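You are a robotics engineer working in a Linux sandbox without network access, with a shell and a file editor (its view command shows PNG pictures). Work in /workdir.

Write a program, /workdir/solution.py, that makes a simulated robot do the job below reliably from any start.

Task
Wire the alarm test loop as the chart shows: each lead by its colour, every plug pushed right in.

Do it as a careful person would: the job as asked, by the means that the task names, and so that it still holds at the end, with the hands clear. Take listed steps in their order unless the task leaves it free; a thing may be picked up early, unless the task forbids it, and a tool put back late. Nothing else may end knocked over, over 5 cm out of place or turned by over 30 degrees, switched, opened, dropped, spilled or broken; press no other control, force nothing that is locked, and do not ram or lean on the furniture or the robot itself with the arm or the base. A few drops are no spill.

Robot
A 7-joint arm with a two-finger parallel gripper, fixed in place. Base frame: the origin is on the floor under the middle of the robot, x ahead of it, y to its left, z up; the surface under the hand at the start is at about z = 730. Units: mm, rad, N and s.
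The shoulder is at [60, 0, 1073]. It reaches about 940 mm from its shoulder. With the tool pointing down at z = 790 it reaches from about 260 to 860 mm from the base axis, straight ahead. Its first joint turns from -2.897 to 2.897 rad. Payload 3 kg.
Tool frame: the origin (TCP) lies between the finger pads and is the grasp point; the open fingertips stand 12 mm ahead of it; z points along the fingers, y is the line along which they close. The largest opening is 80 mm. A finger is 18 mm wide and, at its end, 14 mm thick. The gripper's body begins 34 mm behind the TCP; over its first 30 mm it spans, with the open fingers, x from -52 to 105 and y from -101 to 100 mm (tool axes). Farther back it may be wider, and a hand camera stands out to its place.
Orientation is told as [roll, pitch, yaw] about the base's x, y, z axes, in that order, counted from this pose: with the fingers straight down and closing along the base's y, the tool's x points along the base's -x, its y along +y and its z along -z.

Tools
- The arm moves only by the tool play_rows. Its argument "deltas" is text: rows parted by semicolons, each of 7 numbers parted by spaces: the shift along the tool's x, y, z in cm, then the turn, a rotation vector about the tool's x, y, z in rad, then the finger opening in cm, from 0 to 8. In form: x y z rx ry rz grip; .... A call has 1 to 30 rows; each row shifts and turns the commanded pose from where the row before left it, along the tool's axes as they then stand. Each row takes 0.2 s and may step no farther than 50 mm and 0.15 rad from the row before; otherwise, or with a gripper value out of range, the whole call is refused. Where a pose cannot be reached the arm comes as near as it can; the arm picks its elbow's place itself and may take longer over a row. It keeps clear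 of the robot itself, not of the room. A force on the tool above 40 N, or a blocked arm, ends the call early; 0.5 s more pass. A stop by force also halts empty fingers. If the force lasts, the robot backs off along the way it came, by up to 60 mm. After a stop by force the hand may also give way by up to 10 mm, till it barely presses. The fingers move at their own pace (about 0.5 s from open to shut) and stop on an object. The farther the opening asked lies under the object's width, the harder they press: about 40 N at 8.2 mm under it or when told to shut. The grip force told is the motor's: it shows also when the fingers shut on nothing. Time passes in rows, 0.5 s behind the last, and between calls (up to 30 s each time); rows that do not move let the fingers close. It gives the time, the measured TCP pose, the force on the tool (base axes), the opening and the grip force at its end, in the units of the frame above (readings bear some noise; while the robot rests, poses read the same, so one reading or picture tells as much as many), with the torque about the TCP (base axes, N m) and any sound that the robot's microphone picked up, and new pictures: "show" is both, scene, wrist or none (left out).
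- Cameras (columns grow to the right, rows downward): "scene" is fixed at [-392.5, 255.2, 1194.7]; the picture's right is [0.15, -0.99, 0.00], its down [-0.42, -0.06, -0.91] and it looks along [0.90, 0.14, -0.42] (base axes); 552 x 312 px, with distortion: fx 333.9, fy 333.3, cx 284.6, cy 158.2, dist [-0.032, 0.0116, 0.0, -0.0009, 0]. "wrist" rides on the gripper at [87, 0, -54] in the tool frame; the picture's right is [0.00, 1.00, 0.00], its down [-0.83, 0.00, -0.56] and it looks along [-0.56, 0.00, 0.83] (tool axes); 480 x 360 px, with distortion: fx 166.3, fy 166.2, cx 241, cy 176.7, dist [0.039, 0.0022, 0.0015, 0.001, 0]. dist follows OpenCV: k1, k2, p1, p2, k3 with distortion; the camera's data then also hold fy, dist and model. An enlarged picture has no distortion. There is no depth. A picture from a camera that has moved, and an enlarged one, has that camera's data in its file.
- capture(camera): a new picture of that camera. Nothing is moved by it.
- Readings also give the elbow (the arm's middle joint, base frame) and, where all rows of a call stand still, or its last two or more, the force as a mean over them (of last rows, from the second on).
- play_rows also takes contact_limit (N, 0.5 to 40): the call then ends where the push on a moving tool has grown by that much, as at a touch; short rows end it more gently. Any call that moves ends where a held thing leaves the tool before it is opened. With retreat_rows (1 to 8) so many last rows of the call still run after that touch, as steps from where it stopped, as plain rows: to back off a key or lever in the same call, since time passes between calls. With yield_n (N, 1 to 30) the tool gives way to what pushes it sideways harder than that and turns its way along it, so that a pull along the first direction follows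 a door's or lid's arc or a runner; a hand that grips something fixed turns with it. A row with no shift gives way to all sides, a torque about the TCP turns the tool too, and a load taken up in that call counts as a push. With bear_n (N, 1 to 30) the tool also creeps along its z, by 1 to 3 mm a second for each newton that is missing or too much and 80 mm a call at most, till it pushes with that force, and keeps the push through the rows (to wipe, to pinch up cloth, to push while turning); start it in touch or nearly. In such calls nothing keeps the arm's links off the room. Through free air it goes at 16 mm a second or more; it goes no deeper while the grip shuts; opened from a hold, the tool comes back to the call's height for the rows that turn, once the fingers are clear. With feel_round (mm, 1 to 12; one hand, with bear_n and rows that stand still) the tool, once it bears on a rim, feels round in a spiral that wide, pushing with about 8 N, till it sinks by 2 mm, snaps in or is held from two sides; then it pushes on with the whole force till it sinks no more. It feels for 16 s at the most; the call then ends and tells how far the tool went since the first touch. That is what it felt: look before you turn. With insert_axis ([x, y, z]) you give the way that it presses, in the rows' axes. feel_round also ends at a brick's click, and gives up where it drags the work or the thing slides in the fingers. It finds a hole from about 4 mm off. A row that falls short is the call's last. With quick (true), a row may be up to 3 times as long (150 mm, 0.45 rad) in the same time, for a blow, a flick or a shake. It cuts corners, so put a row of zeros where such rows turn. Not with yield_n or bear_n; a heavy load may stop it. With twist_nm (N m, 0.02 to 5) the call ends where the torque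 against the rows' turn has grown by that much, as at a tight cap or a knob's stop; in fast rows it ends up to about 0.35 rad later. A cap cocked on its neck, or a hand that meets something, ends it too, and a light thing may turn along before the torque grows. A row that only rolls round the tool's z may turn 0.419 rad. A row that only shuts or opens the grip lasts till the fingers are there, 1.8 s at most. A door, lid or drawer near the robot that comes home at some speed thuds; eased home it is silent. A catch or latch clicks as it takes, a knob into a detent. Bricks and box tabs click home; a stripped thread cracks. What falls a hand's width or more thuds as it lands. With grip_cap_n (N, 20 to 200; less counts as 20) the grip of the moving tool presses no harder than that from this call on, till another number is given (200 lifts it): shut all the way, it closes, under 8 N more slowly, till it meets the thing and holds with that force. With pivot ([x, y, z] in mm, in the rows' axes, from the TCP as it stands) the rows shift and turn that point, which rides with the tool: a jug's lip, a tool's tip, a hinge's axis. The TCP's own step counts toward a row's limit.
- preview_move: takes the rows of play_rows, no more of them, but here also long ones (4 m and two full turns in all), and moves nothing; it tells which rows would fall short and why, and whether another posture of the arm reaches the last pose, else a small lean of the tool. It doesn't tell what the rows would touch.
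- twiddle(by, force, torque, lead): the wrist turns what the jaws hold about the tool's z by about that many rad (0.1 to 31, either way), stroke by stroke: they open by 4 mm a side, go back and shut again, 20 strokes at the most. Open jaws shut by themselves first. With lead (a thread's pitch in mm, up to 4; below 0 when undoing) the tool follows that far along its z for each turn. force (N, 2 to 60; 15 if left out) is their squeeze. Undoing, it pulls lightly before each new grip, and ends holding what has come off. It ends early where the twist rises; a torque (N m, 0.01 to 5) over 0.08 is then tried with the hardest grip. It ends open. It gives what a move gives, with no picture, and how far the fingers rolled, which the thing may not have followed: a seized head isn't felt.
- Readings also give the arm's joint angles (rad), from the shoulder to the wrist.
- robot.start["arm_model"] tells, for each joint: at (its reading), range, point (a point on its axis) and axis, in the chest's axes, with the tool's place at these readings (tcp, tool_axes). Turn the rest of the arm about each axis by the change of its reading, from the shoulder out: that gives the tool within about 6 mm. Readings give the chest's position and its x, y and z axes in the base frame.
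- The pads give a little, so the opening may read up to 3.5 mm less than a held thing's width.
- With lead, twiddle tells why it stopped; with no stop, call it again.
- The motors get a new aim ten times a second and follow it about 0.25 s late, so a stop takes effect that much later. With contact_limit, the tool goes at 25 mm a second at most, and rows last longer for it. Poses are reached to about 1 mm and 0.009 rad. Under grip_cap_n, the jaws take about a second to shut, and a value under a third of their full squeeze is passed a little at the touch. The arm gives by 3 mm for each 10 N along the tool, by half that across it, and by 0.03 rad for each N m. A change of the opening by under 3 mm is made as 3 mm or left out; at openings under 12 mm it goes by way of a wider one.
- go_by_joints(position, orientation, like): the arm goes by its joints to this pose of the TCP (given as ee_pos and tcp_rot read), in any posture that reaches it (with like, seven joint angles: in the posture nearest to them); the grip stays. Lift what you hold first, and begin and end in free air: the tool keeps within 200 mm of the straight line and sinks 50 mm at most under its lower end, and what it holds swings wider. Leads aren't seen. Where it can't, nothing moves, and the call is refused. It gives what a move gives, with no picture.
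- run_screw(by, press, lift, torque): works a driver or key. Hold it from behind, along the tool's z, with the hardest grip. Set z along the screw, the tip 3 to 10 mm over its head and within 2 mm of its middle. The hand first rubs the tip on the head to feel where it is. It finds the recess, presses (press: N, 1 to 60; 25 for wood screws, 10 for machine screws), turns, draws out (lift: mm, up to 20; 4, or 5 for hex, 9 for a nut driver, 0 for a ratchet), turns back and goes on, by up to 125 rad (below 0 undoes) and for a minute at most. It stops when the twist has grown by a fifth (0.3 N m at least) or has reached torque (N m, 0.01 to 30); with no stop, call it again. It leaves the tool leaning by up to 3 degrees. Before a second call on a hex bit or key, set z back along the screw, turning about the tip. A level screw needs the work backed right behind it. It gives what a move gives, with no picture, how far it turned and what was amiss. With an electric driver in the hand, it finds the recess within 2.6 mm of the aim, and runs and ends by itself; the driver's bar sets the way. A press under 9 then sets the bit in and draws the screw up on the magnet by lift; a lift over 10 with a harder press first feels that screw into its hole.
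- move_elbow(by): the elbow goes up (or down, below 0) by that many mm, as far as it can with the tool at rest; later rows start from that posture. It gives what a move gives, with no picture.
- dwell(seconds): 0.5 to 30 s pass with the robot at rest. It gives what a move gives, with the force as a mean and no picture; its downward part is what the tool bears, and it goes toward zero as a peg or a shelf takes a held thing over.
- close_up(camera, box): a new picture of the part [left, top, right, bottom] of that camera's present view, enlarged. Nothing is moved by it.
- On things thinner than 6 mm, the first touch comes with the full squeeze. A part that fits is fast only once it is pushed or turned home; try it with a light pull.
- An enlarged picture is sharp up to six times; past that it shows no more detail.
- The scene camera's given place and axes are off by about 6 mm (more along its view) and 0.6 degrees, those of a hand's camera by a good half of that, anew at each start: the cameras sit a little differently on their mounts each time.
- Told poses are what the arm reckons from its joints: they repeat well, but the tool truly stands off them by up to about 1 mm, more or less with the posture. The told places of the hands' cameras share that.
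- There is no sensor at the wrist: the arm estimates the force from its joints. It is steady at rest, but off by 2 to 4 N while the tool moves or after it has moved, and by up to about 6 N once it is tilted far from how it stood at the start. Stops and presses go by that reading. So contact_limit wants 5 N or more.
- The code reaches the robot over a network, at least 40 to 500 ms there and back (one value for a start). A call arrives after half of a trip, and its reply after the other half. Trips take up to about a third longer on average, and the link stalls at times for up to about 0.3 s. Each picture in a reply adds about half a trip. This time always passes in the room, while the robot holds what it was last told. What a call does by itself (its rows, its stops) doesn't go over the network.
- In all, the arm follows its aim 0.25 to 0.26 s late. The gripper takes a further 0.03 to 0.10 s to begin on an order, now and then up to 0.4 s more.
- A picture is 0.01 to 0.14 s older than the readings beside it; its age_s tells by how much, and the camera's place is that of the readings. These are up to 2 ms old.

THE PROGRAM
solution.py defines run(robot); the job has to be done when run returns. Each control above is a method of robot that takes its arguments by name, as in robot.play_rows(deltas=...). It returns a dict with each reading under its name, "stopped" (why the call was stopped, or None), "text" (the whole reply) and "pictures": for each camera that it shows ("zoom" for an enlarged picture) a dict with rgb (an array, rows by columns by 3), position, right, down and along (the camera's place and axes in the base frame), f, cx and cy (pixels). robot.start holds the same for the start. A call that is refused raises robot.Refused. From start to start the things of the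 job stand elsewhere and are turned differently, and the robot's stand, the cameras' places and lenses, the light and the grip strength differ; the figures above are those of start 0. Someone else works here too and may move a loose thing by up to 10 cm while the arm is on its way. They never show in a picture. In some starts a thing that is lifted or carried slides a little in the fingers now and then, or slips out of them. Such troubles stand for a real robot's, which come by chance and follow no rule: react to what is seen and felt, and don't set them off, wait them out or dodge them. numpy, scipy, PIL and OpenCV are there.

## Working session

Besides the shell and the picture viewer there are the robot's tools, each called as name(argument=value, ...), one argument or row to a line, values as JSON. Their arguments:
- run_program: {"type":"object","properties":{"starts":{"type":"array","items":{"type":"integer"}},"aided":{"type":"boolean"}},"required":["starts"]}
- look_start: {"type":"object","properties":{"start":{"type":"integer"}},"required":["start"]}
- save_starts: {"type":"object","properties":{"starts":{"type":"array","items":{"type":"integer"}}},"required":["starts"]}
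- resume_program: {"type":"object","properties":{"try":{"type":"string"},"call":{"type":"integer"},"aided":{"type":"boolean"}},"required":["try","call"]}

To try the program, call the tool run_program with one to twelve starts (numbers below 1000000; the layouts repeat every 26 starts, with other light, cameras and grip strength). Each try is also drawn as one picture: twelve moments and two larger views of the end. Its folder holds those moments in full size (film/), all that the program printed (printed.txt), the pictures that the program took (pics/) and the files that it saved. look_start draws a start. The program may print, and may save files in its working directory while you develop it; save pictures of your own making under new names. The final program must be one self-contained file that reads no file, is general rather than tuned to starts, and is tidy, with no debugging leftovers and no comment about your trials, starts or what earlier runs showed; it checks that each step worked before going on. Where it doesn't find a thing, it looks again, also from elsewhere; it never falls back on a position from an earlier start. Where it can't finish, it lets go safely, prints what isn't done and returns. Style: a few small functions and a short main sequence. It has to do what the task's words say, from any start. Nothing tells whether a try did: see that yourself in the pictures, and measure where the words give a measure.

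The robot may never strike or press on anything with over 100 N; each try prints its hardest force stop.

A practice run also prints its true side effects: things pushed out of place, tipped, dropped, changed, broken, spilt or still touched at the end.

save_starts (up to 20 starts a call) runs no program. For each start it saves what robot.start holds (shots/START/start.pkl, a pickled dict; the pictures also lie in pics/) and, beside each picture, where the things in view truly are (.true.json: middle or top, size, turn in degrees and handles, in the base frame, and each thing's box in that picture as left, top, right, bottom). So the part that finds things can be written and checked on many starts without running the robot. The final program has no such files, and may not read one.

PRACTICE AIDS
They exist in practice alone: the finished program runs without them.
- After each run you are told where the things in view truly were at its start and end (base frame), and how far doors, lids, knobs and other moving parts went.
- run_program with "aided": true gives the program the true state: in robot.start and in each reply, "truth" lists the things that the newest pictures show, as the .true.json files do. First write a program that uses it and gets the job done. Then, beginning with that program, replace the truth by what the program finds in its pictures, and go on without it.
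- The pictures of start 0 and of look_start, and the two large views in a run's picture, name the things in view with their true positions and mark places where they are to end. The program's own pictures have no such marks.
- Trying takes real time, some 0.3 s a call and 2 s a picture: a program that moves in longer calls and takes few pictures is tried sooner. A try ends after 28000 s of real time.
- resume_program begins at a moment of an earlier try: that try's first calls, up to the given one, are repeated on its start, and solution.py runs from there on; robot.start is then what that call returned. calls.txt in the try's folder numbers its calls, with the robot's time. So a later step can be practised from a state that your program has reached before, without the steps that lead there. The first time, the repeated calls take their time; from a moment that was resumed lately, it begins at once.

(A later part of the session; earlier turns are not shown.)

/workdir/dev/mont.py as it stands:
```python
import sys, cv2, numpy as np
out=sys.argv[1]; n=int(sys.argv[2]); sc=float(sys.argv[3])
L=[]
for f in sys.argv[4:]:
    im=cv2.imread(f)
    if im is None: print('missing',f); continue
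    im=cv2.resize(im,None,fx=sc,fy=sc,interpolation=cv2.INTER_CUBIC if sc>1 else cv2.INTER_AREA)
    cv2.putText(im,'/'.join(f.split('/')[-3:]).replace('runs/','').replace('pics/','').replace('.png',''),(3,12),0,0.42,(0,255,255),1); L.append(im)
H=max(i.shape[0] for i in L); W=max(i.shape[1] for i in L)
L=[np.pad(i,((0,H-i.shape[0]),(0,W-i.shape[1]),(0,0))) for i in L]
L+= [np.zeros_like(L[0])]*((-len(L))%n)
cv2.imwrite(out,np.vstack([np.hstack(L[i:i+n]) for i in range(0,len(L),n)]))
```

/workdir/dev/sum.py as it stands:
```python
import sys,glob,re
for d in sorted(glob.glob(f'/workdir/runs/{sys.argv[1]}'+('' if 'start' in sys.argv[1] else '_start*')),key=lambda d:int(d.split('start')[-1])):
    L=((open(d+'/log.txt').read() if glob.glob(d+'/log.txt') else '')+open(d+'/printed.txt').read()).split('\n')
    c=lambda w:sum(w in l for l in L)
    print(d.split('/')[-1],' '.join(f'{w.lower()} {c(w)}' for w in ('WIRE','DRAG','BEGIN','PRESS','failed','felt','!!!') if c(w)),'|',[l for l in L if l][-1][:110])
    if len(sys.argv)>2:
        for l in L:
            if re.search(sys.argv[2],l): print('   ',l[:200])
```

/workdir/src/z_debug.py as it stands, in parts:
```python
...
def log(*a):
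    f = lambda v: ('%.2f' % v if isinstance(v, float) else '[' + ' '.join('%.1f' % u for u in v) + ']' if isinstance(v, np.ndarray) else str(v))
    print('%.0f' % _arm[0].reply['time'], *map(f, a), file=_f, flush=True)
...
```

View /workdir/dev/m.png

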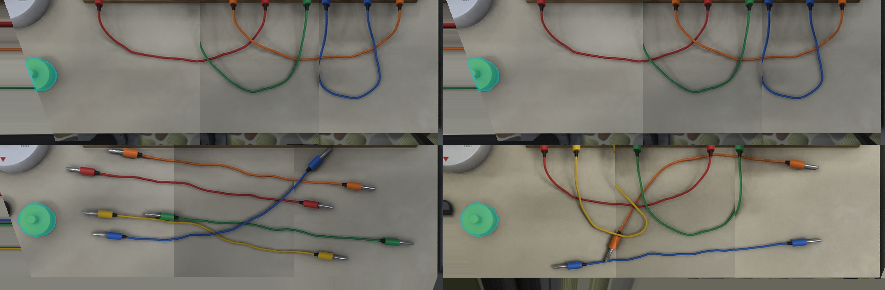

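run_program(
  starts=[3,8,12,15,17,18,19,21,22,23],
)

```text
start 3: the program ran to its end; ended at 667 s after 325 calls; force stops 0; side effects: none; picture: runs/020_start3/film.png
truly, at the start (base frame, mm): red lead middle [359.0, 435.0, 733.0]; red plug middle [125.0, 469.0, 737.0], turned 82.0 degrees; red plug middle [592.0, 399.0, 737.0], turned 81.0 degrees; yellow lead middle [391.0, 340.0, 733.0]; yellow plug middle [160.0, 382.0, 737.0], turned 85.0 degrees; yellow plug middle [621.0, 296.0, 737.0], turned 82.0 degrees; green lead middle [518.0, 350.0, 733.0]; green plug middle [283.0, 378.0, 737.0], turned 83.0 degrees; green plug middle [752.0, 324.0, 737.0], turned 85.0 degrees; blue lead middle [406.0, 368.0, 735.0]; blue plug middle [179.0, 339.0, 737.0], turned 85.0 degrees; blue plug middle [597.0, 490.0, 737.0], turned 137.0 degrees; orange lead middle [444.0, 469.0, 733.0]; orange plug middle [210.0, 505.0, 737.0], turned 82.0 degrees; orange plug middle [677.0, 436.0, 737.0], turned 82.0 degrees
truly, at the end (base frame, mm): red lead middle [325.0, 426.0, 741.0]; red plug middle [489.0, 516.0, 761.0], turned 0.0 degrees; red plug middle [165.0, 516.0, 761.0], turned -180.0 degrees; yellow lead middle [279.0, 393.0, 743.0]; yellow plug middle [223.0, 516.0, 761.0], turned 0.0 degrees; yellow plug middle [298.0, 516.0, 761.0], turned -180.0 degrees; green lead middle [466.0, 396.0, 743.0]; green plug middle [356.0, 516.0, 761.0], turned 0.0 degrees; green plug middle [564.0, 516.0, 761.0], turned -180.0 degrees; blue lead middle [661.0, 389.0, 743.0]; blue plug middle [697.0, 516.0, 761.0], turned 0.0 degrees; blue plug middle [622.0, 516.0, 761.0], turned 180.0 degrees; orange lead middle [596.0, 426.0, 742.0]; orange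 plug middle [431.0, 516.0, 761.0], turned 0.0 degrees; orange plug middle [755.0, 516.0, 761.0], turned 180.0 degrees; blue zone module middle [1065.0, 480.0, 750.0], turned 0.0 degrees

start 8: the program ran to its end; ended at 1239 s after 475 calls; force stops 0; side effects: none; picture: runs/020_start8/film.png
truly, at the start (base frame, mm): red lead middle [345.0, 452.0, 733.0]; red plug middle [113.0, 408.0, 737.0], turned 101.0 degrees; red plug middle [577.0, 495.0, 737.0], turned 101.0 degrees; yellow lead middle [504.0, 294.0, 733.0]; yellow plug middle [268.0, 309.0, 737.0], turned 86.0 degrees; yellow plug middle [740.0, 280.0, 737.0], turned 86.0 degrees; green lead middle [483.0, 352.0, 733.0]; green plug middle [249.0, 383.0, 737.0], turned 83.0 degrees; green plug middle [717.0, 323.0, 737.0], turned 83.0 degrees; blue lead middle [342.0, 325.0, 733.0]; blue plug middle [106.0, 323.0, 737.0], turned 91.0 degrees; blue plug middle [578.0, 327.0, 737.0], turned 90.0 degrees; orange lead middle [492.0, 457.0, 733.0]; orange plug middle [262.0, 508.0, 737.0], turned 78.0 degrees; orange plug middle [723.0, 409.0, 737.0], turned 78.0 degrees
truly, at the end (base frame, mm): red lead middle [276.0, 425.0, 741.0]; red plug middle [115.0, 516.0, 761.0], turned 0.0 degrees; red plug middle [439.0, 516.0, 761.0], turned 180.0 degrees; yellow lead middle [224.0, 390.0, 742.0]; yellow plug middle [248.0, 516.0, 761.0], turned 0.0 degrees; yellow plug middle [173.0, 516.0, 761.0], turned 180.0 degrees; green lead middle [415.0, 396.0, 741.0]; green plug middle [306.0, 516.0, 761.0], turned 0.0 degrees; green plug middle [514.0, 513.0, 761.0], turned -179.0 degrees; blue lead middle [559.0, 483.0, 746.0]; blue plug middle [647.0, 516.0, 761.0], turned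 178.0 degrees; blue plug middle [572.0, 516.0, 761.0], turned -1.0 degrees; orange lead middle [542.0, 427.0, 746.0]; orange plug middle [381.0, 516.0, 761.0], turned -180.0 degrees; orange plug middle [705.0, 516.0, 761.0], turned 0.0 degrees; blue zone module middle [1015.0, 480.0, 750.0], turned 0.0 degrees

start 12: the program ran to its end; ended at 1027 s after 450 calls; force stops 0; side effects: none; picture: runs/020_start12/film.png
truly, at the start (base frame, mm): red lead middle [354.0, 399.0, 734.0]; red plug middle [119.0, 379.0, 737.0], turned 94.0 degrees; red plug middle [590.0, 410.0, 737.0], turned 93.0 degrees; yellow lead middle [518.0, 348.0, 735.0]; yellow plug middle [318.0, 464.0, 737.0], turned 61.0 degrees; yellow plug middle [731.0, 335.0, 737.0], turned 116.0 degrees; green lead middle [546.0, 489.0, 733.0]; green plug middle [311.0, 485.0, 737.0], turned 88.0 degrees; green plug middle [782.0, 500.0, 737.0], turned 92.0 degrees; blue lead middle [360.0, 305.0, 733.0]; blue plug middle [125.0, 288.0, 737.0], turned 94.0 degrees; blue plug middle [593.0, 339.0, 737.0], turned 103.0 degrees; orange lead middle [459.0, 421.0, 733.0]; orange plug middle [228.0, 374.0, 737.0], turned 99.0 degrees; orange plug middle [690.0, 472.0, 737.0], turned 102.0 degrees
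truly, at the end (base frame, mm): red lead middle [326.0, 423.0, 742.0]; red plug middle [165.0, 516.0, 761.0], turned 0.0 degrees; red plug middle [489.0, 516.0, 761.0], turned 180.0 degrees; yellow lead middle [263.0, 388.0, 744.0]; yellow plug middle [298.0, 516.0, 761.0], turned 0.0 degrees; yellow plug middle [223.0, 516.0, 761.0], turned 180.0 degrees; green lead middle [454.0, 399.0, 743.0]; green plug middle [356.0, 516.0, 761.0], turned -1.0 degrees; green plug middle [564.0, 516.0, 761.0], turned -180.0 degrees; blue lead middle [651.0, 391.0, 740.0]; blue plug middle [697.0, 516.0, 761.0], turned 0.0 degrees; blue plug middle [622.0, 516.0, 761.0], turned 180.0 degrees; orange lead middle [595.0, 423.0, 747.0]; orange plug middle [755.0, 516.0, 761.0], turned 0.0 degrees; orange plug middle [431.0, 516.0, 761.0], turned -180.0 degrees; blue zone module middle [1065.0, 480.0, 750.0], turned 0.0 degrees

start 15: the program ran to its end; ended at 820 s after 374 calls; force stops 0; side effects: none; picture: runs/020_start15/film.png
truly, at the start (base frame, mm): red lead middle [519.0, 493.0, 733.0]; red plug middle [283.0, 500.0, 737.0], turned 88.0 degrees; red plug middle [755.0, 486.0, 737.0], turned 88.0 degrees; yellow lead middle [450.0, 291.0, 733.0]; yellow plug middle [214.0, 298.0, 737.0], turned 89.0 degrees; yellow plug middle [686.0, 286.0, 737.0], turned 89.0 degrees; green lead middle [524.0, 342.0, 733.0]; green plug middle [288.0, 352.0, 737.0], turned 88.0 degrees; green plug middle [759.0, 333.0, 737.0], turned 88.0 degrees; blue lead middle [389.0, 434.0, 733.0]; blue plug middle [156.0, 429.0, 737.0], turned 82.0 degrees; blue plug middle [620.0, 472.0, 737.0], turned 92.0 degrees; orange lead middle [522.0, 389.0, 734.0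]; orange plug middle [312.0, 474.0, 737.0], turned 59.0 degrees; orange plug middle [741.0, 418.0, 737.0], turned 113.0 degrees
truly, at the end (base frame, mm): red lead middle [328.0, 423.0, 747.0]; red plug middle [165.0, 516.0, 761.0], turned 0.0 degrees; red plug middle [489.0, 516.0, 761.0], turned 3.0 degrees; yellow lead middle [293.0, 407.0, 741.0]; yellow plug middle [298.0, 516.0, 761.0], turned 0.0 degrees; yellow plug middle [223.0, 516.0, 761.0], turned -180.0 degrees; green lead middle [464.0, 396.0, 744.0]; green plug middle [356.0, 516.0, 761.0], turned 0.0 degrees; green plug middle [564.0, 516.0, 761.0], turned -180.0 degrees; blue lead middle [657.0, 390.0, 741.0]; blue plug middle [697.0, 516.0, 761.0], turned 0.0 degrees; blue plug middle [622.0, 516.0, 761.0], turned 180.0 degrees; orange lead middle [597.0, 425.0, 747.0]; orange plug middle [431.0, 516.0, 761.0], turned 0.0 degrees; orange plug middle [755.0, 516.0, 761.0], turned 180.0 degrees; blue zone module middle [1065.0, 480.0, 750.0], turned 0.0 degrees

start 17: the program ran to its end; ended at 666 s after 347 calls; force stops 0; side effects: none; picture: runs/020_start17/film.png
truly, at the start (base frame, mm): red lead middle [280.0, 467.0, 733.0]; red plug middle [47.0, 480.0, 737.0], turned 92.0 degrees; red plug middle [511.0, 469.0, 737.0], turned 103.0 degrees; yellow lead middle [307.0, 286.0, 733.0]; yellow plug middle [71.0, 286.0, 737.0], turned 90.0 degrees; yellow plug middle [543.0, 288.0, 737.0], turned 90.0 degrees; green lead middle [357.0, 390.0, 733.0]; green plug middle [121.0, 387.0, 737.0], turned 91.0 degrees; green plug middle [593.0, 394.0, 737.0], turned 91.0 degrees; blue lead middle [399.0, 351.0, 733.0]; blue plug middle [163.0, 347.0, 737.0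], turned 91.0 degrees; blue plug middle [635.0, 357.0, 737.0], turned 91.0 degrees; orange lead middle [356.0, 472.0, 734.0]; orange plug middle [125.0, 432.0, 737.0], turned 91.0 degrees; orange plug middle [587.0, 506.0, 737.0], turned 88.0 degrees; alarm cover middle [-115.0, 540.0, 752.0], turned 0.0 degrees
truly, at the end (base frame, mm): red lead middle [226.0, 424.0, 747.0]; red plug middle [389.0, 516.0, 761.0], turned 0.0 degrees; red plug middle [65.0, 516.0, 761.0], turned -180.0 degrees; yellow lead middle [198.0, 401.0, 741.0]; yellow plug middle [123.0, 516.0, 761.0], turned 0.0 degrees; yellow plug middle [198.0, 516.0, 761.0], turned -180.0 degrees; green lead middle [364.0, 396.0, 743.0]; green plug middle [256.0, 516.0, 761.0], turned 0.0 degrees; green plug middle [464.0, 516.0, 761.0], turned -180.0 degrees; blue lead middle [570.0, 389.0, 743.0]; blue plug middle [522.0, 516.0, 761.0], turned 0.0 degrees; blue plug middle [597.0, 516.0, 761.0], turned -180.0 degrees; orange lead middle [493.0, 423.0, 742.0]; orange plug middle [655.0, 516.0, 761.0], turned 0.0 degrees; orange plug middle [331.0, 516.0, 761.0], turned -180.0 degrees; yellow dust cap middle [-67.0, 369.0, 744.0], turned 1.0 degrees

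start 18: the program ran to its end; ended at 652 s after 354 calls; force stops 0; side effects: none; picture: runs/020_start18/film.png
truly, at the start (base frame, mm): red lead middle [391.0, 493.0, 733.0]; red plug middle [156.0, 478.0, 737.0], turned 93.0 degrees; red plug middle [627.0, 505.0, 737.0], turned 93.0 degrees; yellow lead middle [473.0, 299.0, 733.0]; yellow plug middle [243.0, 346.0, 737.0], turned 70.0 degrees; yellow plug middle [709.0, 282.0, 737.0], turned 87.0 degrees; green lead middle [379.0, 345.0, 733.0]; green plug middle [151.0, 289.0, 737.0], turned 101.0 degrees; green plug middle [611.0, 382.0, 737.0], turned 89.0 degrees; blue lead middle [316.0, 342.0, 733.0]; blue plug middle [80.0, 355.0, 737.0], turned 85.0 degrees; blue plug middle [550.0, 318.0, 737.0], turned 83.0 degrees; orange lead middle [488.0, 453.0, 733.0]; orange plug middle [253.0, 477.0, 737.0], turned 85.0 degrees; orange plug middle [723.0, 430.0, 737.0], turned 84.0 degrees; yellow dust cap middle [-15.0, 370.0, 744.0], turned 0.0 degrees
truly, at the end (base frame, mm): red lead middle [275.0, 429.0, 745.0]; red plug middle [115.0, 516.0, 761.0], turned -180.0 degrees; red plug middle [439.0, 516.0, 761.0], turned -180.0 degrees; yellow lead middle [219.0, 389.0, 742.0]; yellow plug middle [248.0, 516.0, 761.0], turned 0.0 degrees; yellow plug middle [173.0, 516.0, 761.0], turned 180.0 degrees; green lead middle [413.0, 396.0, 744.0]; green plug middle [514.0, 516.0, 761.0], turned 0.0 degrees; green plug middle [306.0, 516.0, 761.0], turned -180.0 degrees; blue lead middle [622.0, 390.0, 742.0]; blue plug middle [647.0, 516.0, 761.0], turned 0.0 degrees; blue plug middle [572.0, 516.0, 761.0], turned -180.0 degrees; orange lead middle [545.0, 426.0, 741.0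]; orange plug middle [381.0, 516.0, 761.0], turned 0.0 degrees; orange plug middle [705.0, 516.0, 761.0], turned 180.0 degrees; yellow dust cap middle [-15.0, 370.0, 744.0], turned 0.0 degrees

start 19: the program ran to its end; ended at 764 s after 369 calls; force stops 0; side effects: none; picture: runs/020_start19/film.png
truly, at the start (base frame, mm): red lead middle [371.0, 477.0, 733.0]; red plug middle [139.0, 496.0, 737.0], turned 94.0 degrees; red plug middle [603.0, 466.0, 737.0], turned 96.0 degrees; yellow lead middle [467.0, 304.0, 733.0]; yellow plug middle [231.0, 294.0, 737.0], turned 93.0 degrees; yellow plug middle [703.0, 316.0, 737.0], turned 93.0 degrees; green lead middle [453.0, 381.0, 733.0]; green plug middle [217.0, 384.0, 737.0], turned 89.0 degrees; green plug middle [689.0, 379.0, 737.0], turned 89.0 degrees; blue lead middle [349.0, 331.0, 733.0]; blue plug middle [113.0, 339.0, 737.0], turned 88.0 degrees; blue plug middle [585.0, 325.0, 737.0], turned 88.0 degrees; orange lead middle [461.0, 464.0, 734.0]; orange plug middle [231.0, 473.0, 737.0], turned 70.0 degrees; orange plug middle [692.0, 505.0, 737.0], turned 95.0 degrees; yellow dust cap middle [-15.0, 370.0, 744.0], turned 0.0 degrees
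truly, at the end (base frame, mm): red lead middle [275.0, 423.0, 750.0]; red plug middle [439.0, 516.0, 761.0], turned 180.0 degrees; yellow lead middle [239.0, 395.0, 742.0]; yellow plug middle [248.0, 516.0, 761.0], turned 0.0 degrees; green lead middle [416.0, 396.0, 744.0]; green plug middle [306.0, 516.0, 761.0], turned 0.0 degrees; green plug middle [514.0, 516.0, 761.0], turned -180.0 degrees; blue lead middle [611.0, 388.0, 743.0]; blue plug middle [647.0, 516.0, 761.0], turned 0.0 degrees; blue plug middle [572.0, 516.0, 761.0], turned -180.0 degrees; orange lead middle [543.0, 424.0, 743.0]; orange plug middle [705.0, 516.0, 761.0], turned 179.0 degrees; orange plug middle [381.0, 516.0, 761.0], turned 0.0 degrees; blue zone module middle [1015.0, 480.0, 750.0], turned 0.0 degrees; brown fuse middle [1015.0, 400.0, 740.0], turned 0.0 degrees

start 21: the program ran to its end; ended at 1708 s after 753 calls; force stops 0; side effects: none; picture: runs/020_start21/film.png
truly, at the start (base frame, mm): red lead middle [409.0, 400.0, 733.0]; red plug middle [173.0, 396.0, 737.0], turned 91.0 degrees; red plug middle [642.0, 427.0, 737.0], turned 106.0 degrees; yellow lead middle [424.0, 284.0, 733.0]; yellow plug middle [188.0, 283.0, 737.0], turned 91.0 degrees; yellow plug middle [660.0, 288.0, 737.0], turned 91.0 degrees; green lead middle [507.0, 428.0, 733.0]; green plug middle [278.0, 485.0, 737.0], turned 76.0 degrees; green plug middle [736.0, 374.0, 737.0], turned 77.0 degrees; blue lead middle [397.0, 329.0, 733.0]; blue plug middle [162.0, 335.0, 737.0], turned 89.0 degrees; blue plug middle [633.0, 325.0, 737.0], turned 89.0 degrees; orange lead middle [395.0, 498.0, 733.0]; orange plug middle [159.0, 496.0, 737.0], turned 91.0 degrees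; orange plug middle [631.0, 502.0, 737.0], turned 91.0 degrees; yellow dust cap middle [35.0, 370.0, 744.0], turned 0.0 degrees
truly, at the end (base frame, mm): red lead middle [414.0, 357.0, 733.0]; red plug middle [184.0, 392.0, 737.0], turned 75.0 degrees; red plug middle [636.0, 400.0, 737.0], turned 123.0 degrees; yellow lead middle [281.0, 390.0, 744.0]; yellow plug middle [223.0, 516.0, 761.0], turned 0.0 degrees; yellow plug middle [298.0, 516.0, 761.0], turned -180.0 degrees; green lead middle [404.0, 389.0, 742.0]; green plug middle [177.0, 349.0, 737.0], turned 90.0 degrees; green plug middle [564.0, 516.0, 761.0], turned -180.0 degrees; blue lead middle [397.0, 330.0, 733.0]; blue plug middle [161.0, 332.0, 737.0], turned 91.0 degrees; blue plug middle [633.0, 324.0, 737.0], turned 88.0 degrees; orange lead middle [408.0, 466.0, 733.0]; orange plug middle [325.0, 346.0, 740.0], turned -161.0 degrees; orange plug middle [570.0, 368.0, 737.0], turned 28.0 degrees; yellow dust cap middle [35.0, 370.0, 744.0], turned 0.0 degrees
Not done: the red plug for socket 1 from the left is not right in.
Not done: the green plug for socket 4 from the left is not right in.
Not done: the orange plug for socket 5 from the left is not right in.
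Not done: the red plug for socket 6 from the left is not right in.
Not done: the blue plug for socket 8 from the left is not right in.
Not done: the blue plug for socket 9 from the left is not right in.
Not done: the orange plug for socket 10 from the left is not right in.

start 22: the program ran to its end; ended at 854 s after 486 calls; force stops 0; side effects: none; picture: runs/020_start22/film.png
truly, at the start (base frame, mm): red lead middle [377.0, 446.0, 733.0]; red plug middle [144.0, 422.0, 737.0], turned 96.0 degrees; red plug middle [603.0, 404.0, 739.0], turned 65.0 degrees; yellow lead middle [526.0, 300.0, 733.0]; yellow plug middle [291.0, 278.0, 737.0], turned 96.0 degrees; yellow plug middle [761.0, 325.0, 737.0], turned 96.0 degrees; green lead middle [433.0, 385.0, 733.0]; green plug middle [669.0, 391.0, 737.0], turned 92.0 degrees; blue lead middle [425.0, 324.0, 733.0]; blue plug middle [661.0, 328.0, 737.0], turned 91.0 degrees; orange lead middle [540.0, 473.0, 734.0]; orange plug middle [308.0, 432.0, 737.0], turned 100.0 degrees; orange plug middle [774.0, 505.0, 737.0], turned 98.0 degrees
truly, at the end (base frame, mm): red lead middle [327.0, 423.0, 749.0]; red plug middle [165.0, 516.0, 761.0], turned 0.0 degrees; red plug middle [489.0, 516.0, 761.0], turned 180.0 degrees; yellow lead middle [272.0, 389.0, 741.0]; yellow plug middle [298.0, 516.0, 761.0], turned 0.0 degrees; yellow plug middle [223.0, 516.0, 761.0], turned 180.0 degrees; green lead middle [457.0, 396.0, 743.0]; green plug middle [564.0, 516.0, 761.0], turned 0.0 degrees; green plug middle [356.0, 516.0, 761.0], turned -180.0 degrees; blue lead middle [682.0, 386.0, 744.0]; blue plug middle [622.0, 516.0, 761.0], turned 2.0 degrees; blue plug middle [697.0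, 505.0, 761.0], turned -179.0 degrees; orange lead middle [596.0, 426.0, 741.0]; orange plug middle [755.0, 516.0, 761.0], turned 0.0 degrees; orange plug middle [431.0, 516.0, 761.0], turned -180.0 degrees; yellow dust cap middle [35.0, 370.0, 744.0], turned 0.0 degrees
Not done: the blue plug for socket 9 from the left is not right in.

start 23: the program ran to its end; ended at 846 s after 431 calls; force stops 0; side effects: none; picture: runs/020_start23/film.png
truly, at the start (base frame, mm): red lead middle [303.0, 509.0, 733.0]; red plug middle [68.0, 508.0, 737.0], turned 91.0 degrees; red plug middle [533.0, 469.0, 737.0], turned 69.0 degrees; yellow lead middle [465.0, 337.0, 733.0]; yellow plug middle [229.0, 333.0, 737.0], turned 91.0 degrees; yellow plug middle [700.0, 344.0, 737.0], turned 91.0 degrees; green lead middle [413.0, 423.0, 733.0]; green plug middle [177.0, 429.0, 737.0], turned 89.0 degrees; green plug middle [649.0, 418.0, 737.0], turned 89.0 degrees; blue lead middle [336.0, 367.0, 733.0]; blue plug middle [100.0, 366.0, 737.0], turned 90.0 degrees; blue plug middle [572.0, 368.0, 737.0], turned 90.0 degrees; orange lead middle [430.0, 531.0, 733.0]; orange plug middle [194.0, 540.0, 737.0], turned 88.0 degrees; orange plug middle [665.0, 523.0, 737.0], turned 88.0 degrees; alarm cover middle [-65.0, 590.0, 752.0], turned 0.0 degrees
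truly, at the end (base frame, mm): red lead middle [275.0, 478.0, 744.0]; red plug middle [439.0, 566.0, 761.0], turned 0.0 degrees; red plug middle [115.0, 566.0, 761.0], turned 0.0 degrees; yellow lead middle [249.0, 452.0, 745.0]; yellow plug middle [248.0, 566.0, 761.0], turned 0.0 degrees; yellow plug middle [173.0, 566.0, 761.0], turned 180.0 degrees; green lead middle [410.0, 447.0, 745.0]; green plug middle [514.0, 566.0, 761.0], turned 1.0 degrees; green plug middle [306.0, 566.0, 761.0], turned 179.0 degrees; blue lead middle [573.0, 452.0, 742.0]; blue plug middle [572.0, 566.0, 761.0], turned 1.0 degrees; blue plug middle [647.0, 566.0, 761.0], turned 3.0 degrees; orange lead middle [547.0, 477.0, 749.0]; orange plug middle [381.0, 566.0, 761.0], turned -180.0 degrees; orange plug middle [705.0, 566.0, 761.0], turned 0.0 degrees; blue zone module middle [1015.0, 530.0, 750.0], turned 0.0 degrees
```

```bash
cd /workdir; python3 dev/sum.py 020 '!!!|failed|no room|PRESS|BEGIN' | cut -c1-170
```

```text
020_start3 wire 10 drag 1 press 1 felt 1 !!! 3 | 666 gaps [-0.3 -1.1 -1.1 -0.5 -1.1 -0.6 -0.2 -1.1 -1.4 -1.1]
    345 !!! {'stopped': "stopped in row 15: the force on the tool changed by as much as was asked; the commanded pose now lies on the row's line, as far along as the tool
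    351 !!! {'stopped': 'stopped in row 2: it sank and bears again, or is held from two sides; '} [752.5 490.3 770.6] [-2.2 -6.6 0.1]
    353 !!! {'stopped': "stopped in row 7: the force on the tool changed by as much as was asked; the commanded pose now lies on the row's line, as far along as the tool 
    364 #6 PRESS_IN c0.0 z40 [90.0 20.0 -18.0] 24 9 4.77
020_start8 wire 15 press 2 failed 4 !!! 1 | 1238 gaps [-1.0 -1.5 -1.6 -1.0 -2.0 -1.1 0.5 -2.4 -2.5 -1.4]
    216 no room
    250 failed None
    658 no room
    691 failed None
    791 #10 PRESS_IN c0.0 z39 [90.0 10.0 0.0] 24 6 0.40
    926 no room
    958 failed None
    1034 no room
    1067 failed None
    1150 !!! {'stopped': "stopped in row 8: the force on the tool changed by as much as was asked; the commanded pose now lies on the row's line, as far along as the tool
    1163 #15 PRESS_IN c0.0 z40 [90.0 15.0 0.0] 24 9 -0.52
020_start12 wire 12 drag 2 press 4 failed 1 felt 1 !!! 5 | 1026 gaps [-0.2 -1.1 -1.1 -0.4 -1.4 -0.8 -1.0 -2.3 -2.7 -2.3]
    143 !!! {'stopped': "stopped in row 16: the force on the tool changed by as much as was asked; the commanded pose now lies on the row's line, as far along as the tool
    146 !!! {'stopped': "stopped in row 7: the force on the tool changed by as much as was asked; the commanded pose now lies on the row's line, as far along as the tool 
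    158 #3 PRESS_IN c0.0 z39 [90.0 10.0 0.0] 24 6 23.56
    174 !!! {'stopped': "stopped in row 7: the force on the tool changed by as much as was asked; the commanded pose now lies on the row's line, as far along as the tool 
    186 #4 PRESS_IN c0.0 z39 [90.0 10.0 0.0] 24 6 22.78
    201 !!! {'stopped': "stopped in row 7: the force on the tool changed by as much as was asked; the commanded pose now lies on the row's line, as far along as the tool 
    286 #6 PRESS_IN c0.0 z40 [90.0 15.0 0.0] 24 8 14.52
    420 no room
    455 failed None
    928 #16 PRESS_IN c0.0 z39 [90.0 10.0 0.0] 24 6 3.80
    983 !!! {'stopped': "stopped in row 12: the force on the tool changed by as much as was asked; the commanded pose now lies on the row's line, as far along as the tool
020_start15 wire 11 drag 2 press 1 failed 1 felt 1 !!! 3 | 819 gaps [-0.6 -1.4 -1.5 -0.8 -1.4 -0.8 -0.8 -2.0 -2.3 -1.7]
    165 failed None
    244 !!! {'stopped': "stopped in row 13: the force on the tool changed by as much as was asked; the commanded pose now lies on the row's line, as far along as the tool
    249 !!! {'stopped': 'stopped in row 2: it sank and bears again, or is held from two sides; '} [697.3 493.2 769.6] [1.0 -4.6 1.6]
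    251 !!! {'stopped': "stopped in row 6: the force on the tool changed by as much as was asked; the commanded pose now lies on the row's line, as far along as the tool 
    263 #4 PRESS_IN c0.0 z40 [90.0 15.0 0.0] 24 8 5.15
020_start17 wire 10 drag 1 press 2 felt 2 !!! 5 | 666 gaps [-0.3 -0.9 -0.9 -0.4 -1.2 -0.9 -0.1 -1.8 -1.8 -0.8]
    108 !!! {'stopped': "stopped in row 11: the force on the tool changed by as much as was asked; the commanded pose now lies on the row's line, as far along as the tool
    114 !!! {'stopped': 'stopped in row 2: it sank and bears again, or is held from two sides; '} [654.5 486.6 771.1] [-0.5 -5.8 1.3]
    557 !!! {'stopped': "stopped in row 12: the force on the tool changed by as much as was asked; the commanded pose now lies on the row's line, as far along as the tool
    563 !!! {'stopped': 'stopped in row 2: it sank and bears again, or is held from two sides; '} [596.6 491.0 772.0] [-1.1 -5.8 -1.2]
    573 #10 PRESS_IN c0.0 z40 [90.0 15.0 0.0] 24 8 11.17
    585 !!! {'stopped': "stopped in row 8: the force on the tool changed by as much as was asked; the commanded pose now lies on the row's line, as far along as the tool 
    596 #11 PRESS_IN c0.0 z40 [90.0 15.0 0.0] 24 8 4.11
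020_start18 wire 10 drag 3 press 1 !!! 1 | 652 gaps [0.2 -0.3 -0.3 -0.0 -0.9 -0.5 -0.1 -1.3 -1.5 -1.2]
    127 !!! {'stopped': "stopped in row 8: the force on the tool changed by as much as was asked; the commanded pose now lies on the row's line, as far along as the tool 
    138 #3 PRESS_IN c0.0 z40 [90.0 15.0 0.0] 24 9 3.53
020_start19 wire 10 drag 2 press 3 felt 1 !!! 4 | 764 gaps [-0.7 -1.4 -1.3 -0.8 -1.3 -0.9 -0.8 -1.9 -2.1 -1.6]
    147 !!! {'stopped': "stopped in row 9: the force on the tool changed by as much as was asked; the commanded pose now lies on the row's line, as far along as the tool 
    159 #3 PRESS_IN c0.0 z39 [90.0 15.0 -8.0] 24 9 6.11
    213 !!! {'stopped': "stopped in row 12: the force on the tool changed by as much as was asked; the commanded pose now lies on the row's line, as far along as the tool
    222 !!! {'stopped': 'stopped in row 2: it sank and bears again, or is held from two sides; '} [381.4 491.4 771.8] [-1.8 -7.8 0.4]
    224 !!! {'stopped': "stopped in row 7: the force on the tool changed by as much as was asked; the commanded pose now lies on the row's line, as far along as the tool 
    236 #5 PRESS_IN c0.0 z39 [90.0 10.0 0.0] 24 4 7.52
    573 #11 PRESS_IN c0.0 z40 [90.0 15.0 0.0] 24 8 9.17
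020_start21 wire 3 drag 3 begin 20 !!! 20 | Not done: the orange plug for socket 10 from the left is not right in.
    277 #6 BEGIN_ANEW c0.0 z39 [90.0 10.0 0.0] 24 6 green [-281.1 -146.0] -164.34
    292 !!! {'heard': 'pop'} [564.0 447.4 769.3] [-0.4 1.4 -1.8]
    349 #7 BEGIN_ANEW c0.0 z39 [90.0 10.0 0.0] 24 6 green [-281.1 -146.0] -164.34
    362 !!! {'heard': 'pop'} [564.0 447.5 769.4] [-1.6 1.7 -0.7]
    420 #8 BEGIN_ANEW c0.0 z39 [90.0 10.0 0.0] 24 6 green [-279.4 -152.0] -163.44
    435 !!! {'heard': 'pop'} [563.2 446.9 768.7] [-1.3 1.1 -1.7]
    491 #9 BEGIN_ANEW c0.0 z39 [90.0 10.0 0.0] 24 6 green [-279.4 -152.0] -163.44
    505 !!! {'heard': 'pop'} [563.8 447.5 769.5] [-0.6 0.5 -2.2]
    562 #10 BEGIN_ANEW c0.0 z39 [90.0 10.0 0.0] 24 6 green [-279.4 -152.0] -163.44
    578 !!! {'heard': 'pop'} [563.5 447.5 769.8] [-0.2 1.2 -4.0]
    635 #11 BEGIN_ANEW c0.0 z39 [90.0 10.0 0.0] 24 6 green [-279.4 -152.0] -163.44
    649 !!! {'heard': 'pop'} [563.4 447.3 769.3] [-1.9 1.9 0.9]
    705 #12 BEGIN_ANEW c0.0 z39 [90.0 10.0 0.0] 24 6 green [-279.4 -152.0] -163.44
    719 !!! {'heard': 'pop'} [563.6 446.7 769.2] [-0.1 0.3 -1.2]
    776 #13 BEGIN_ANEW c0.0 z39 [90.0 10.0 0.0] 24 6 green [-279.4 -152.0] -163.44
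    791 !!! {'heard': 'pop'} [563.3 447.2 769.3] [-1.1 1.2 -2.3]
    848 #14 BEGIN_ANEW c0.0 z39 [90.0 10.0 0.0] 24 6 green [-279.4 -152.0] -163.44
    862 !!! {'heard': 'pop'} [563.6 447.0 769.5] [0.2 -0.2 -0.2]
    920 #15 BEGIN_ANEW c0.0 z39 [90.0 10.0 0.0] 24 6 green [-279.4 -152.0] -163.44
    935 !!! {'heard': 'pop'} [563.8 447.1 769.6] [-0.5 -0.4 -0.5]
    992 #16 BEGIN_ANEW c0.0 z39 [90.0 10.0 0.0] 24 6 green [-279.4 -152.0] -163.44
    1006 !!! {'heard': 'pop'} [564.1 447.1 769.3] [-0.1 0.7 -0.5]
    1063 #17 BEGIN_ANEW c0.0 z39 [90.0 10.0 0.0] 24 6 green [-279.4 -152.0] -163.44
    1077 !!! {'heard': 'pop'} [563.8 447.0 768.5] [-0.8 1.2 -0.9]
    1134 #18 BEGIN_ANEW c0.0 z39 [90.0 10.0 0.0] 24 6 green [-279.4 -152.0] -163.44
    1148 !!! {'heard': 'pop'} [564.0 446.6 768.9] [0.7 -0.1 -2.4]
    1205 #19 BEGIN_ANEW c0.0 z39 [90.0 10.0 0.0] 24 6 green [-279.4 -152.0] -163.44
    1219 !!! {'heard': 'pop'} [563.8 447.1 769.3] [0.0 -0.2 -1.0]
    1276 #20 BEGIN_ANEW c0.0 z39 [90.0 10.0 0.0] 24 6 green [-279.4 -152.0] -163.44
    1290 !!! {'heard': 'pop'} [563.6 447.0 768.7] [1.2 0.0 -1.1]
    1347 #21 BEGIN_ANEW c0.0 z39 [90.0 10.0 0.0] 24 6 green [-279.4 -152.0] -163.44
    1362 !!! {'heard': 'pop'} [563.6 447.8 769.2] [-2.0 0.6 -1.5]
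    1420 #22 BEGIN_ANEW c0.0 z39 [90.0 10.0 0.0] 24 6 green [-279.4 -152.0] -163.44
    1433 !!! {'heard': 'pop'} [563.1 447.0 770.0] [-0.4 0.6 -1.0]
    1490 #23 BEGIN_ANEW c0.0 z39 [90.0 10.0 0.0] 24 6 green [-279.4 -152.0] -163.44
    1505 !!! {'heard': 'pop'} [563.4 447.6 768.9] [0.5 0.7 -0.3]
    1562 #24 BEGIN_ANEW c0.0 z39 [90.0 10.0 0.0] 24 6 green [-279.4 -152.0] -163.44
    1578 !!! {'heard': 'pop'} [564.1 447.2 769.8] [-1.5 -1.3 -1.5]
    1636 #25 BEGIN_ANEW c0.0 z39 [90.0 10.0 0.0] 24 6 green [-279.4 -152.0] -163.44
    1651 !!! {'heard': 'pop'} [564.2 447.2 769.5] [1.1 0.8 0.1]
020_start22 wire 11 drag 1 press 6 failed 1 !!! 4 | Not done: the blue plug for socket 9 from the left is not right in.
    216 !!! {'stopped': "stopped in row 9: the force on the tool changed by as much as was asked; the commanded pose now lies on the row's line, as far along as the tool 
    225 #4 PRESS_IN c0.0 z39 [90.0 10.0 0.0] 24 1 4.88
    336 no room
    366 failed None
    656 #12 PRESS_IN c0.0 z40 [90.0 15.0 0.0] 24 8 13.08
    668 !!! {'stopped': "stopped in row 7: the force on the tool changed by as much as was asked; the commanded pose now lies on the row's line, as far along as the tool 
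    678 #13 PRESS_IN c0.0 z40 [90.0 15.0 0.0] 24 8 10.17
    690 !!! {'stopped': "stopped in row 7: the force on the tool changed by as much as was asked; the commanded pose now lies on the row's line, as far along as the tool 
    699 #14 PRESS_IN c0.0 z40 [90.0 15.0 0.0] 24 8 9.68
    711 !!! {'stopped': "stopped in row 7: the force on the tool changed by as much as was asked; the commanded pose now lies on the row's line, as far along as the tool 
    783 #16 PRESS_IN c0.0 z39 [90.0 10.0 0.0] 24 2 1.50
    826 #17 PRESS_IN c0.0 z39 [90.0 10.0 0.0] 24 0 1.84
020_start23 wire 13 drag 2 press 2 failed 1 felt 1 !!! 4 | 846 gaps [-0.2 -0.7 -0.7 -0.4 -1.2 -0.6 -0.1 -1.0 -1.3 -0.6]
    340 !!! {'stopped': "stopped in row 13: the force on the tool changed by as much as was asked; the commanded pose now lies on the row's line, as far along as the tool
    347 !!! {'stopped': 'stopped in row 2: it sank and bears again, or is held from two sides; '} [648.0 531.5 777.6] [-1.1 -6.6 -0.3]
    357 #7 PRESS_IN c0.0 z40 [90.0 15.0 0.0] 24 8 22.62
    370 !!! {'stopped': "stopped in row 7: the force on the tool changed by as much as was asked; the commanded pose now lies on the row's line, as far along as the tool 
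    380 #8 PRESS_IN c0.0 z40 [90.0 15.0 0.0] 24 8 22.19
    392 !!! {'stopped': "stopped in row 8: the force on the tool changed by as much as was asked; the commanded pose now lies on the row's line, as far along as the tool 
    718 failed None
```

```bash
cd /workdir && f(){ sed -n "$2" runs/020_start$1/log.txt | grep -v "!!!\|again\|down" | sed -E 's/ None None//; s/ None$//; s/stopped in row.*/STOP/' | cut -c1-110 | tr '\n' '|'; echo; echo; }; for s in 8 12 22; do grep -B3 "no room" runs/020_start$s/log.txt | grep "in hand"; done; echo; f 8 '/#9 /,/#11 /p'; f 12 '/#2 /,/#5 /p'; f 22 '/#11 /,/#15 /p'; f 23 '/#6 /,/#9 /p'; python3 dev/mont.py dev/m.png 2 0.7 runs/020_start21/b0[4-7].png runs/020_start8/b1[06].png
```

```text
216 in hand [-3.8 0.3 10.5] 9.45 was [-2.5 0.0 9.2] 15.00 0.98
658 in hand [-3.0 0.3 10.0] 8.77 was [-2.4 0.0 9.7] 15.00 0.97
926 in hand [-4.5 0.8 15.2] 9.03 was [-1.5 0.0 12.9] 15.00 0.99
1034 in hand [-4.4 0.6 14.9] 8.29 was [-1.4 0.0 13.2] 15.00 0.98
420 in hand [4.3 1.5 -3.6] 2.07 was [-2.4 0.0 9.4] 10.00 0.91
336 in hand [-1.8 0.3 8.0] 7.37 was [-2.4 0.0 9.5] 15.00 0.99

712 #9 WIRE green [297.5 -193.8] -4.71 c1.4 z15 [-4.7 10.0 0.0] 26 6 green [-279.4 -152.0] -163.44|727 gap 12.80|766 in hand [-2.2 0.2 9.9] 8.52 was [-2.4 0.0 8.9] 10.00 0.93|766 socket [-0.3 0.0 0.5]|772 entered 14.02 [-2.4 -9.6 -0.7]|775 push 4 1.58 [-4.6 -14.2 -2.3]|776 push 6 1.08 [-6.9 -19.3 0.1]|777 push 8 0.88 [-7.4 -24.0 1.2]|779 push 10 0.38 [-7.8 -26.6 1.4]|791 #10 PRESS_IN c0.0 z39 [90.0 10.0 0.0] 24 6 0.40|804 gap 12.80|805 push 4 0.40 [-1.6 -10.8 3.5]|806 push 6 0.40 [-2.5 -15.5 4.7]|807 push 8 -0.00 [-3.6 -20.3 5.8]|809 push 10 -0.20 [-6.7 -26.6 7.3]|822 #11 WIRE green [-263.0 -176.0] -180.00 c1.4 z15 [-180.0 10.0 0.0] 26 3|

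83 #2 WIRE green [-97.3 -119.1] -158.38 c3.2 z18 [-158.4 10.0 0.0] 26 6 green [-275.6 -164.0] -161.64|97 gap 12.30|137 in hand [-4.1 1.6 14.8] 1.44 was [-1.7 0.0 13.1] 10.00 0.96|137 socket [-0.3 0.0 0.3]|143 entered 13.56 [-5.1 -7.0 1.0]|146 push 4 15.94 [-4.4 -5.5 0.7] None STOP|158 seat 6 23.56 1.42 0.85|158 #3 PRESS_IN c0.0 z39 [90.0 10.0 0.0] 24 6 23.56|172 gap 12.30|174 push 4 22.76 [-0.2 -2.3 1.9] None STOP|186 seat 6 22.78 0.66 0.85|186 #4 PRESS_IN c0.0 z39 [90.0 10.0 0.0] 24 6 22.78|199 gap 12.30|201 push 4 21.68 [-0.2 -4.5 0.2] None STOP|213 seat 6 30.59 5.16 0.80|213 #5 WIRE blue [-326.5 -230.9] -175.35 c1.8 z16 [-175.4 15.0 0.0] 26 8 blue [-78.8 -164.0] -158.25|

593 #11 WIRE blue [-253.3 -184.9] 165.54 c1.8 z16 [165.5 15.0 0.0] 26 8 blue [-102.4 -158.0] -160.53|604 gap 12.50|642 in hand [-1.1 0.3 8.7] 12.24 was [-2.5 0.0 9.3] 15.00 0.99|642 socket [-0.4 0.0 0.5]|648 entered 16.35 [0.9 -3.9 0.3]|656 seat 8 13.08 -0.52 0.98|656 #12 PRESS_IN c0.0 z40 [90.0 15.0 0.0] 24 8 13.08|666 gap 12.50|668 push 4 10.38 [-0.1 -2.1 1.6] None STOP|678 seat 8 10.17 -0.14 0.98|678 #13 PRESS_IN c0.0 z40 [90.0 15.0 0.0] 24 8 10.17|689 gap 12.80|690 push 4 9.77 [-2.5 -3.2 3.4] None STOP|699 seat 8 9.68 -0.75 0.98|699 #14 PRESS_IN c0.0 z40 [90.0 15.0 0.0] 24 8 9.68|709 gap 12.50|711 push 4 9.68 [-0.6 -1.9 2.9] None STOP|720 seat 8 9.62 -0.30 0.99|720 #15 WIRE blue [-118.2 -172.7] 152.70 c2.6 z18 [152.7 10.0 0.0] 26 7|

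284 #6 WIRE blue [-300.0 -205.0] -180.00 c1.8 z16 [-180.0 15.0 0.0] 26 8 blue [-123.6 -158.0] -161.59|295 gap 13.00|334 in hand [-6.3 1.8 11.5] 3.34 was [-2.5 0.0 9.3] 15.00 0.99|334 socket [0.1 -0.0 0.9]|340 entered 5.36 [-1.1 -1.2 -0.1]|357 seat 8 22.62 0.22 0.96|357 #7 PRESS_IN c0.0 z40 [90.0 15.0 0.0] 24 8 22.62|368 gap 12.70|370 push 4 21.72 [0.4 -0.9 0.8] None STOP|380 seat 8 22.19 -0.52 0.96|380 #8 PRESS_IN c0.0 z40 [90.0 15.0 0.0] 24 8 22.19|389 gap 12.70|392 push 4 19.09 [0.5 -1.7 1.1] None STOP|401 seat 8 25.69 0.57 0.94|401 #9 WIRE blue [-130.4 -190.9] 174.57 c1.8 z16 [174.6 15.0 0.0] 26 8 blue [-125.5 -152.0] -162.54|
```

View /workdir/dev/m.png

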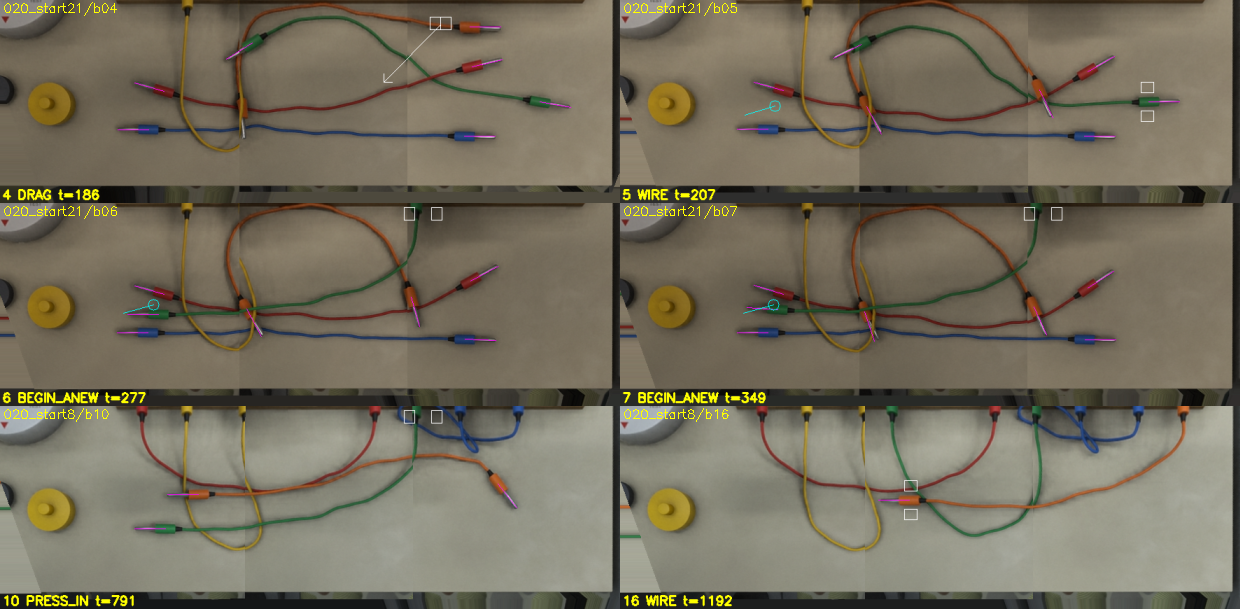

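```bash
cd /workdir && grep "#" runs/020_start8/log.txt | cut -c1-110 | head -9; python3 - <<'E'
import glob,re
for d in sorted(glob.glob('runs/020_start*'),key=lambda d:int(d.split('start')[-1])):
    a={0:[],1:[]}; h=None
    for l in open(d+'/log.txt'):
        if '#' in l: h=int(len(re.findall('red|green|blue|yellow|orange',l))==2 or 'BEGIN' in l)
        m=re.search(r'in hand \[(.*?)\] (\S+) was \[(.*?)\] (\S+)',l)
        if m and h is not None: a[h].append('%.0f'%(float(m[2])-float(m[4]))); h=None
    print(d[9:],'hoisted',' '.join(a[1][:9]),'| plain',' '.join(a[0]))
E
grep -E " 66[4-9]\.| 67[0-1]\." runs/020_start22/calls.txt; sed -n '/#15 /,$p' runs/020_start22/log.txt | grep -E "#|seat|push" | cut -c1-70 | tr '\n' '|'; python3 dev/mont.py dev/m.png 3 0.6 runs/020_start8/b0[2-9].png runs/020_start22/b18.png
```

```text
37 #0 WIRE red [-287.1 -109.5] -169.19 c1.4 z15 [-169.2 10.0 0.0] 26 0 red [71.1 -140.0] -15.57
113 #1 WIRE red [80.7 -146.5] 2.60 c2.6 z18 [2.6 10.0 0.0] 26 5
163 #2 WIRE orange [304.0 -110.5] -10.85 c1.8 z16 [-10.8 15.0 0.0] 26 9 orange [-48.4 -146.0] -162.54
272 #3 WIRE yellow [320.7 -238.5] -2.92 c1.4 z15 [-2.9 10.0 0.0] 26 1 yellow [92.5 -122.0] -14.30
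351 #4 WIRE yellow [119.0 -145.7] 3.47 c2.8 z18 [3.5 10.0 0.0] 26 2
402 #5 WIRE blue [-295.0 -198.0] -180.00 c1.8 z16 [-180.0 15.0 0.0] 26 8 blue [-78.8 -164.0] -158.25
475 #6 WIRE blue [259.0 -43.2] 98.56 c1.8 z16 [98.6 15.0 0.0] 26 8 blue [-78.8 -164.0] -158.25
557 #7 WIRE blue [-120.3 -154.4] -132.15 c3.5 z18 [-132.1 10.0 0.0] 26 7
607 #8 WIRE orange [185.5 -126.0] -4.94 c1.8 z16 [-4.9 15.0 0.0] 26 9 orange [-63.5 -164.0] -160.64
start3 hoisted -3 -1 1 -1 0 | plain -2 -2 -2 -4 0
start8 hoisted -3 -6 -4 -8 -5 -6 -1 -6 -7 | plain -3 -1 1 -1 6
start12 hoisted -9 -5 -8 -2 -1 -2 -2 | plain 2 -2 -3 -2 17
start15 hoisted -14 -1 -1 -2 -1 -2 | plain -3 -2 -7 -2 -2
start17 hoisted -0 -2 -7 -3 -9 | plain -3 -3 -2 -2 -2
start18 hoisted -1 -2 -3 -2 -1 | plain -2 -1 -2 2 3
start19 hoisted -9 -4 -1 -2 -3 | plain -4 -3 -2 -3 -2
start21 hoisted -1 -3 -2 -2 -2 -2 -2 -2 -2 | plain -2
start22 hoisted -1 -1 -8 -2 1 -3 | plain -3 -3 -3 -0 -4
start23 hoisted -7 -9 -12 -4 -1 -24 -3 | plain -3 1 -3 -4 -2
331 665.1 s play_rows
332 666.3 s play_rows
333 668.3 s play_rows
334 669.0 s play_rows
335 670.2 s play_rows
720 #15 WIRE blue [-118.2 -172.7] 152.70 c2.6 z18 [152.7 10.0 0.0] 26 |746 push 4 -0.56 [-0.7 -10.6 2.2] snap None|747 push 6 -2.16 [-3.0 -12.8 3.6] None None|748 push 8 -2.16 [-4.8 -17.6 4.6] None None|757 seat 8 9.73 -0.27 0.99|763 seat 6 0.76 0.29 0.92|763 seat 8 10.79 0.14 0.98|770 seat 8 9.67 -0.26 0.98|776 seat 8 9.46 -0.21 0.99|783 seat 0 1.35 -0.34 0.93|783 seat 1 1.48 -0.08 0.93|783 seat 2 1.50 -0.40 0.93|783 seat 3 0.98 -0.00 0.92|783 seat 4 0.95 0.08 0.95|783 seat 5 1.19 0.10 0.94|783 seat 6 1.20 0.42 0.91|783 seat 7 1.25 -0.37 0.95|783 seat 8 9.71 -0.33 0.98|783 seat 9 1.19 -0.64 0.94|783 #16 PRESS_IN c0.0 z39 [90.0 10.0 0.0] 24 2 1.50|792 push 4 1.30 [-2.8 -15.4 5.8] None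 None|793 push 6 1.20 [-2.3 -20.0 6.6] None None|794 push 8 0.90 [-3.5 -25.2 7.9] None None|795 push 10 -0.90 [-2.7 -25.4 7.8] None None|796 push 12 -2.10 [-2.2 -27.1 6.5] None None|806 seat 8 9.92 0.01 0.98|812 seat 8 9.88 0.28 0.97|819 seat 8 9.41 -0.13 0.98|826 seat 0 1.84 -0.30 0.92|826 seat 1 1.58 -0.06 0.92|826 seat 2 1.82 -0.25 0.93|826 seat 3 1.16 -0.51 0.87|826 seat 4 1.27 0.07 0.92|826 seat 5 2.14 -0.18 0.92|826 seat 6 1.68 0.13 0.89|826 seat 7 1.76 -0.58 0.92|826 seat 8 9.67 -0.27 0.98|826 seat 9 1.34 -0.59 0.92|826 #17 PRESS_IN c0.0 z39 [90.0 10.0 0.0] 24 0 1.84|836 push 4 1.74 [-1.7 -15.4 5.8] None None|836 push 6 1.64 [-0.5 -20.4 7.5] None None|837 push 8 1.34 [-1.4 -25.8 8.7] None None|838 push 10 -0.06 [-0.6 -26.8 8.6] None None|847 seat 8 9.97 0.00 0.99|854 seat 8 10.04 0.07 0.98|854 #18 END|
```

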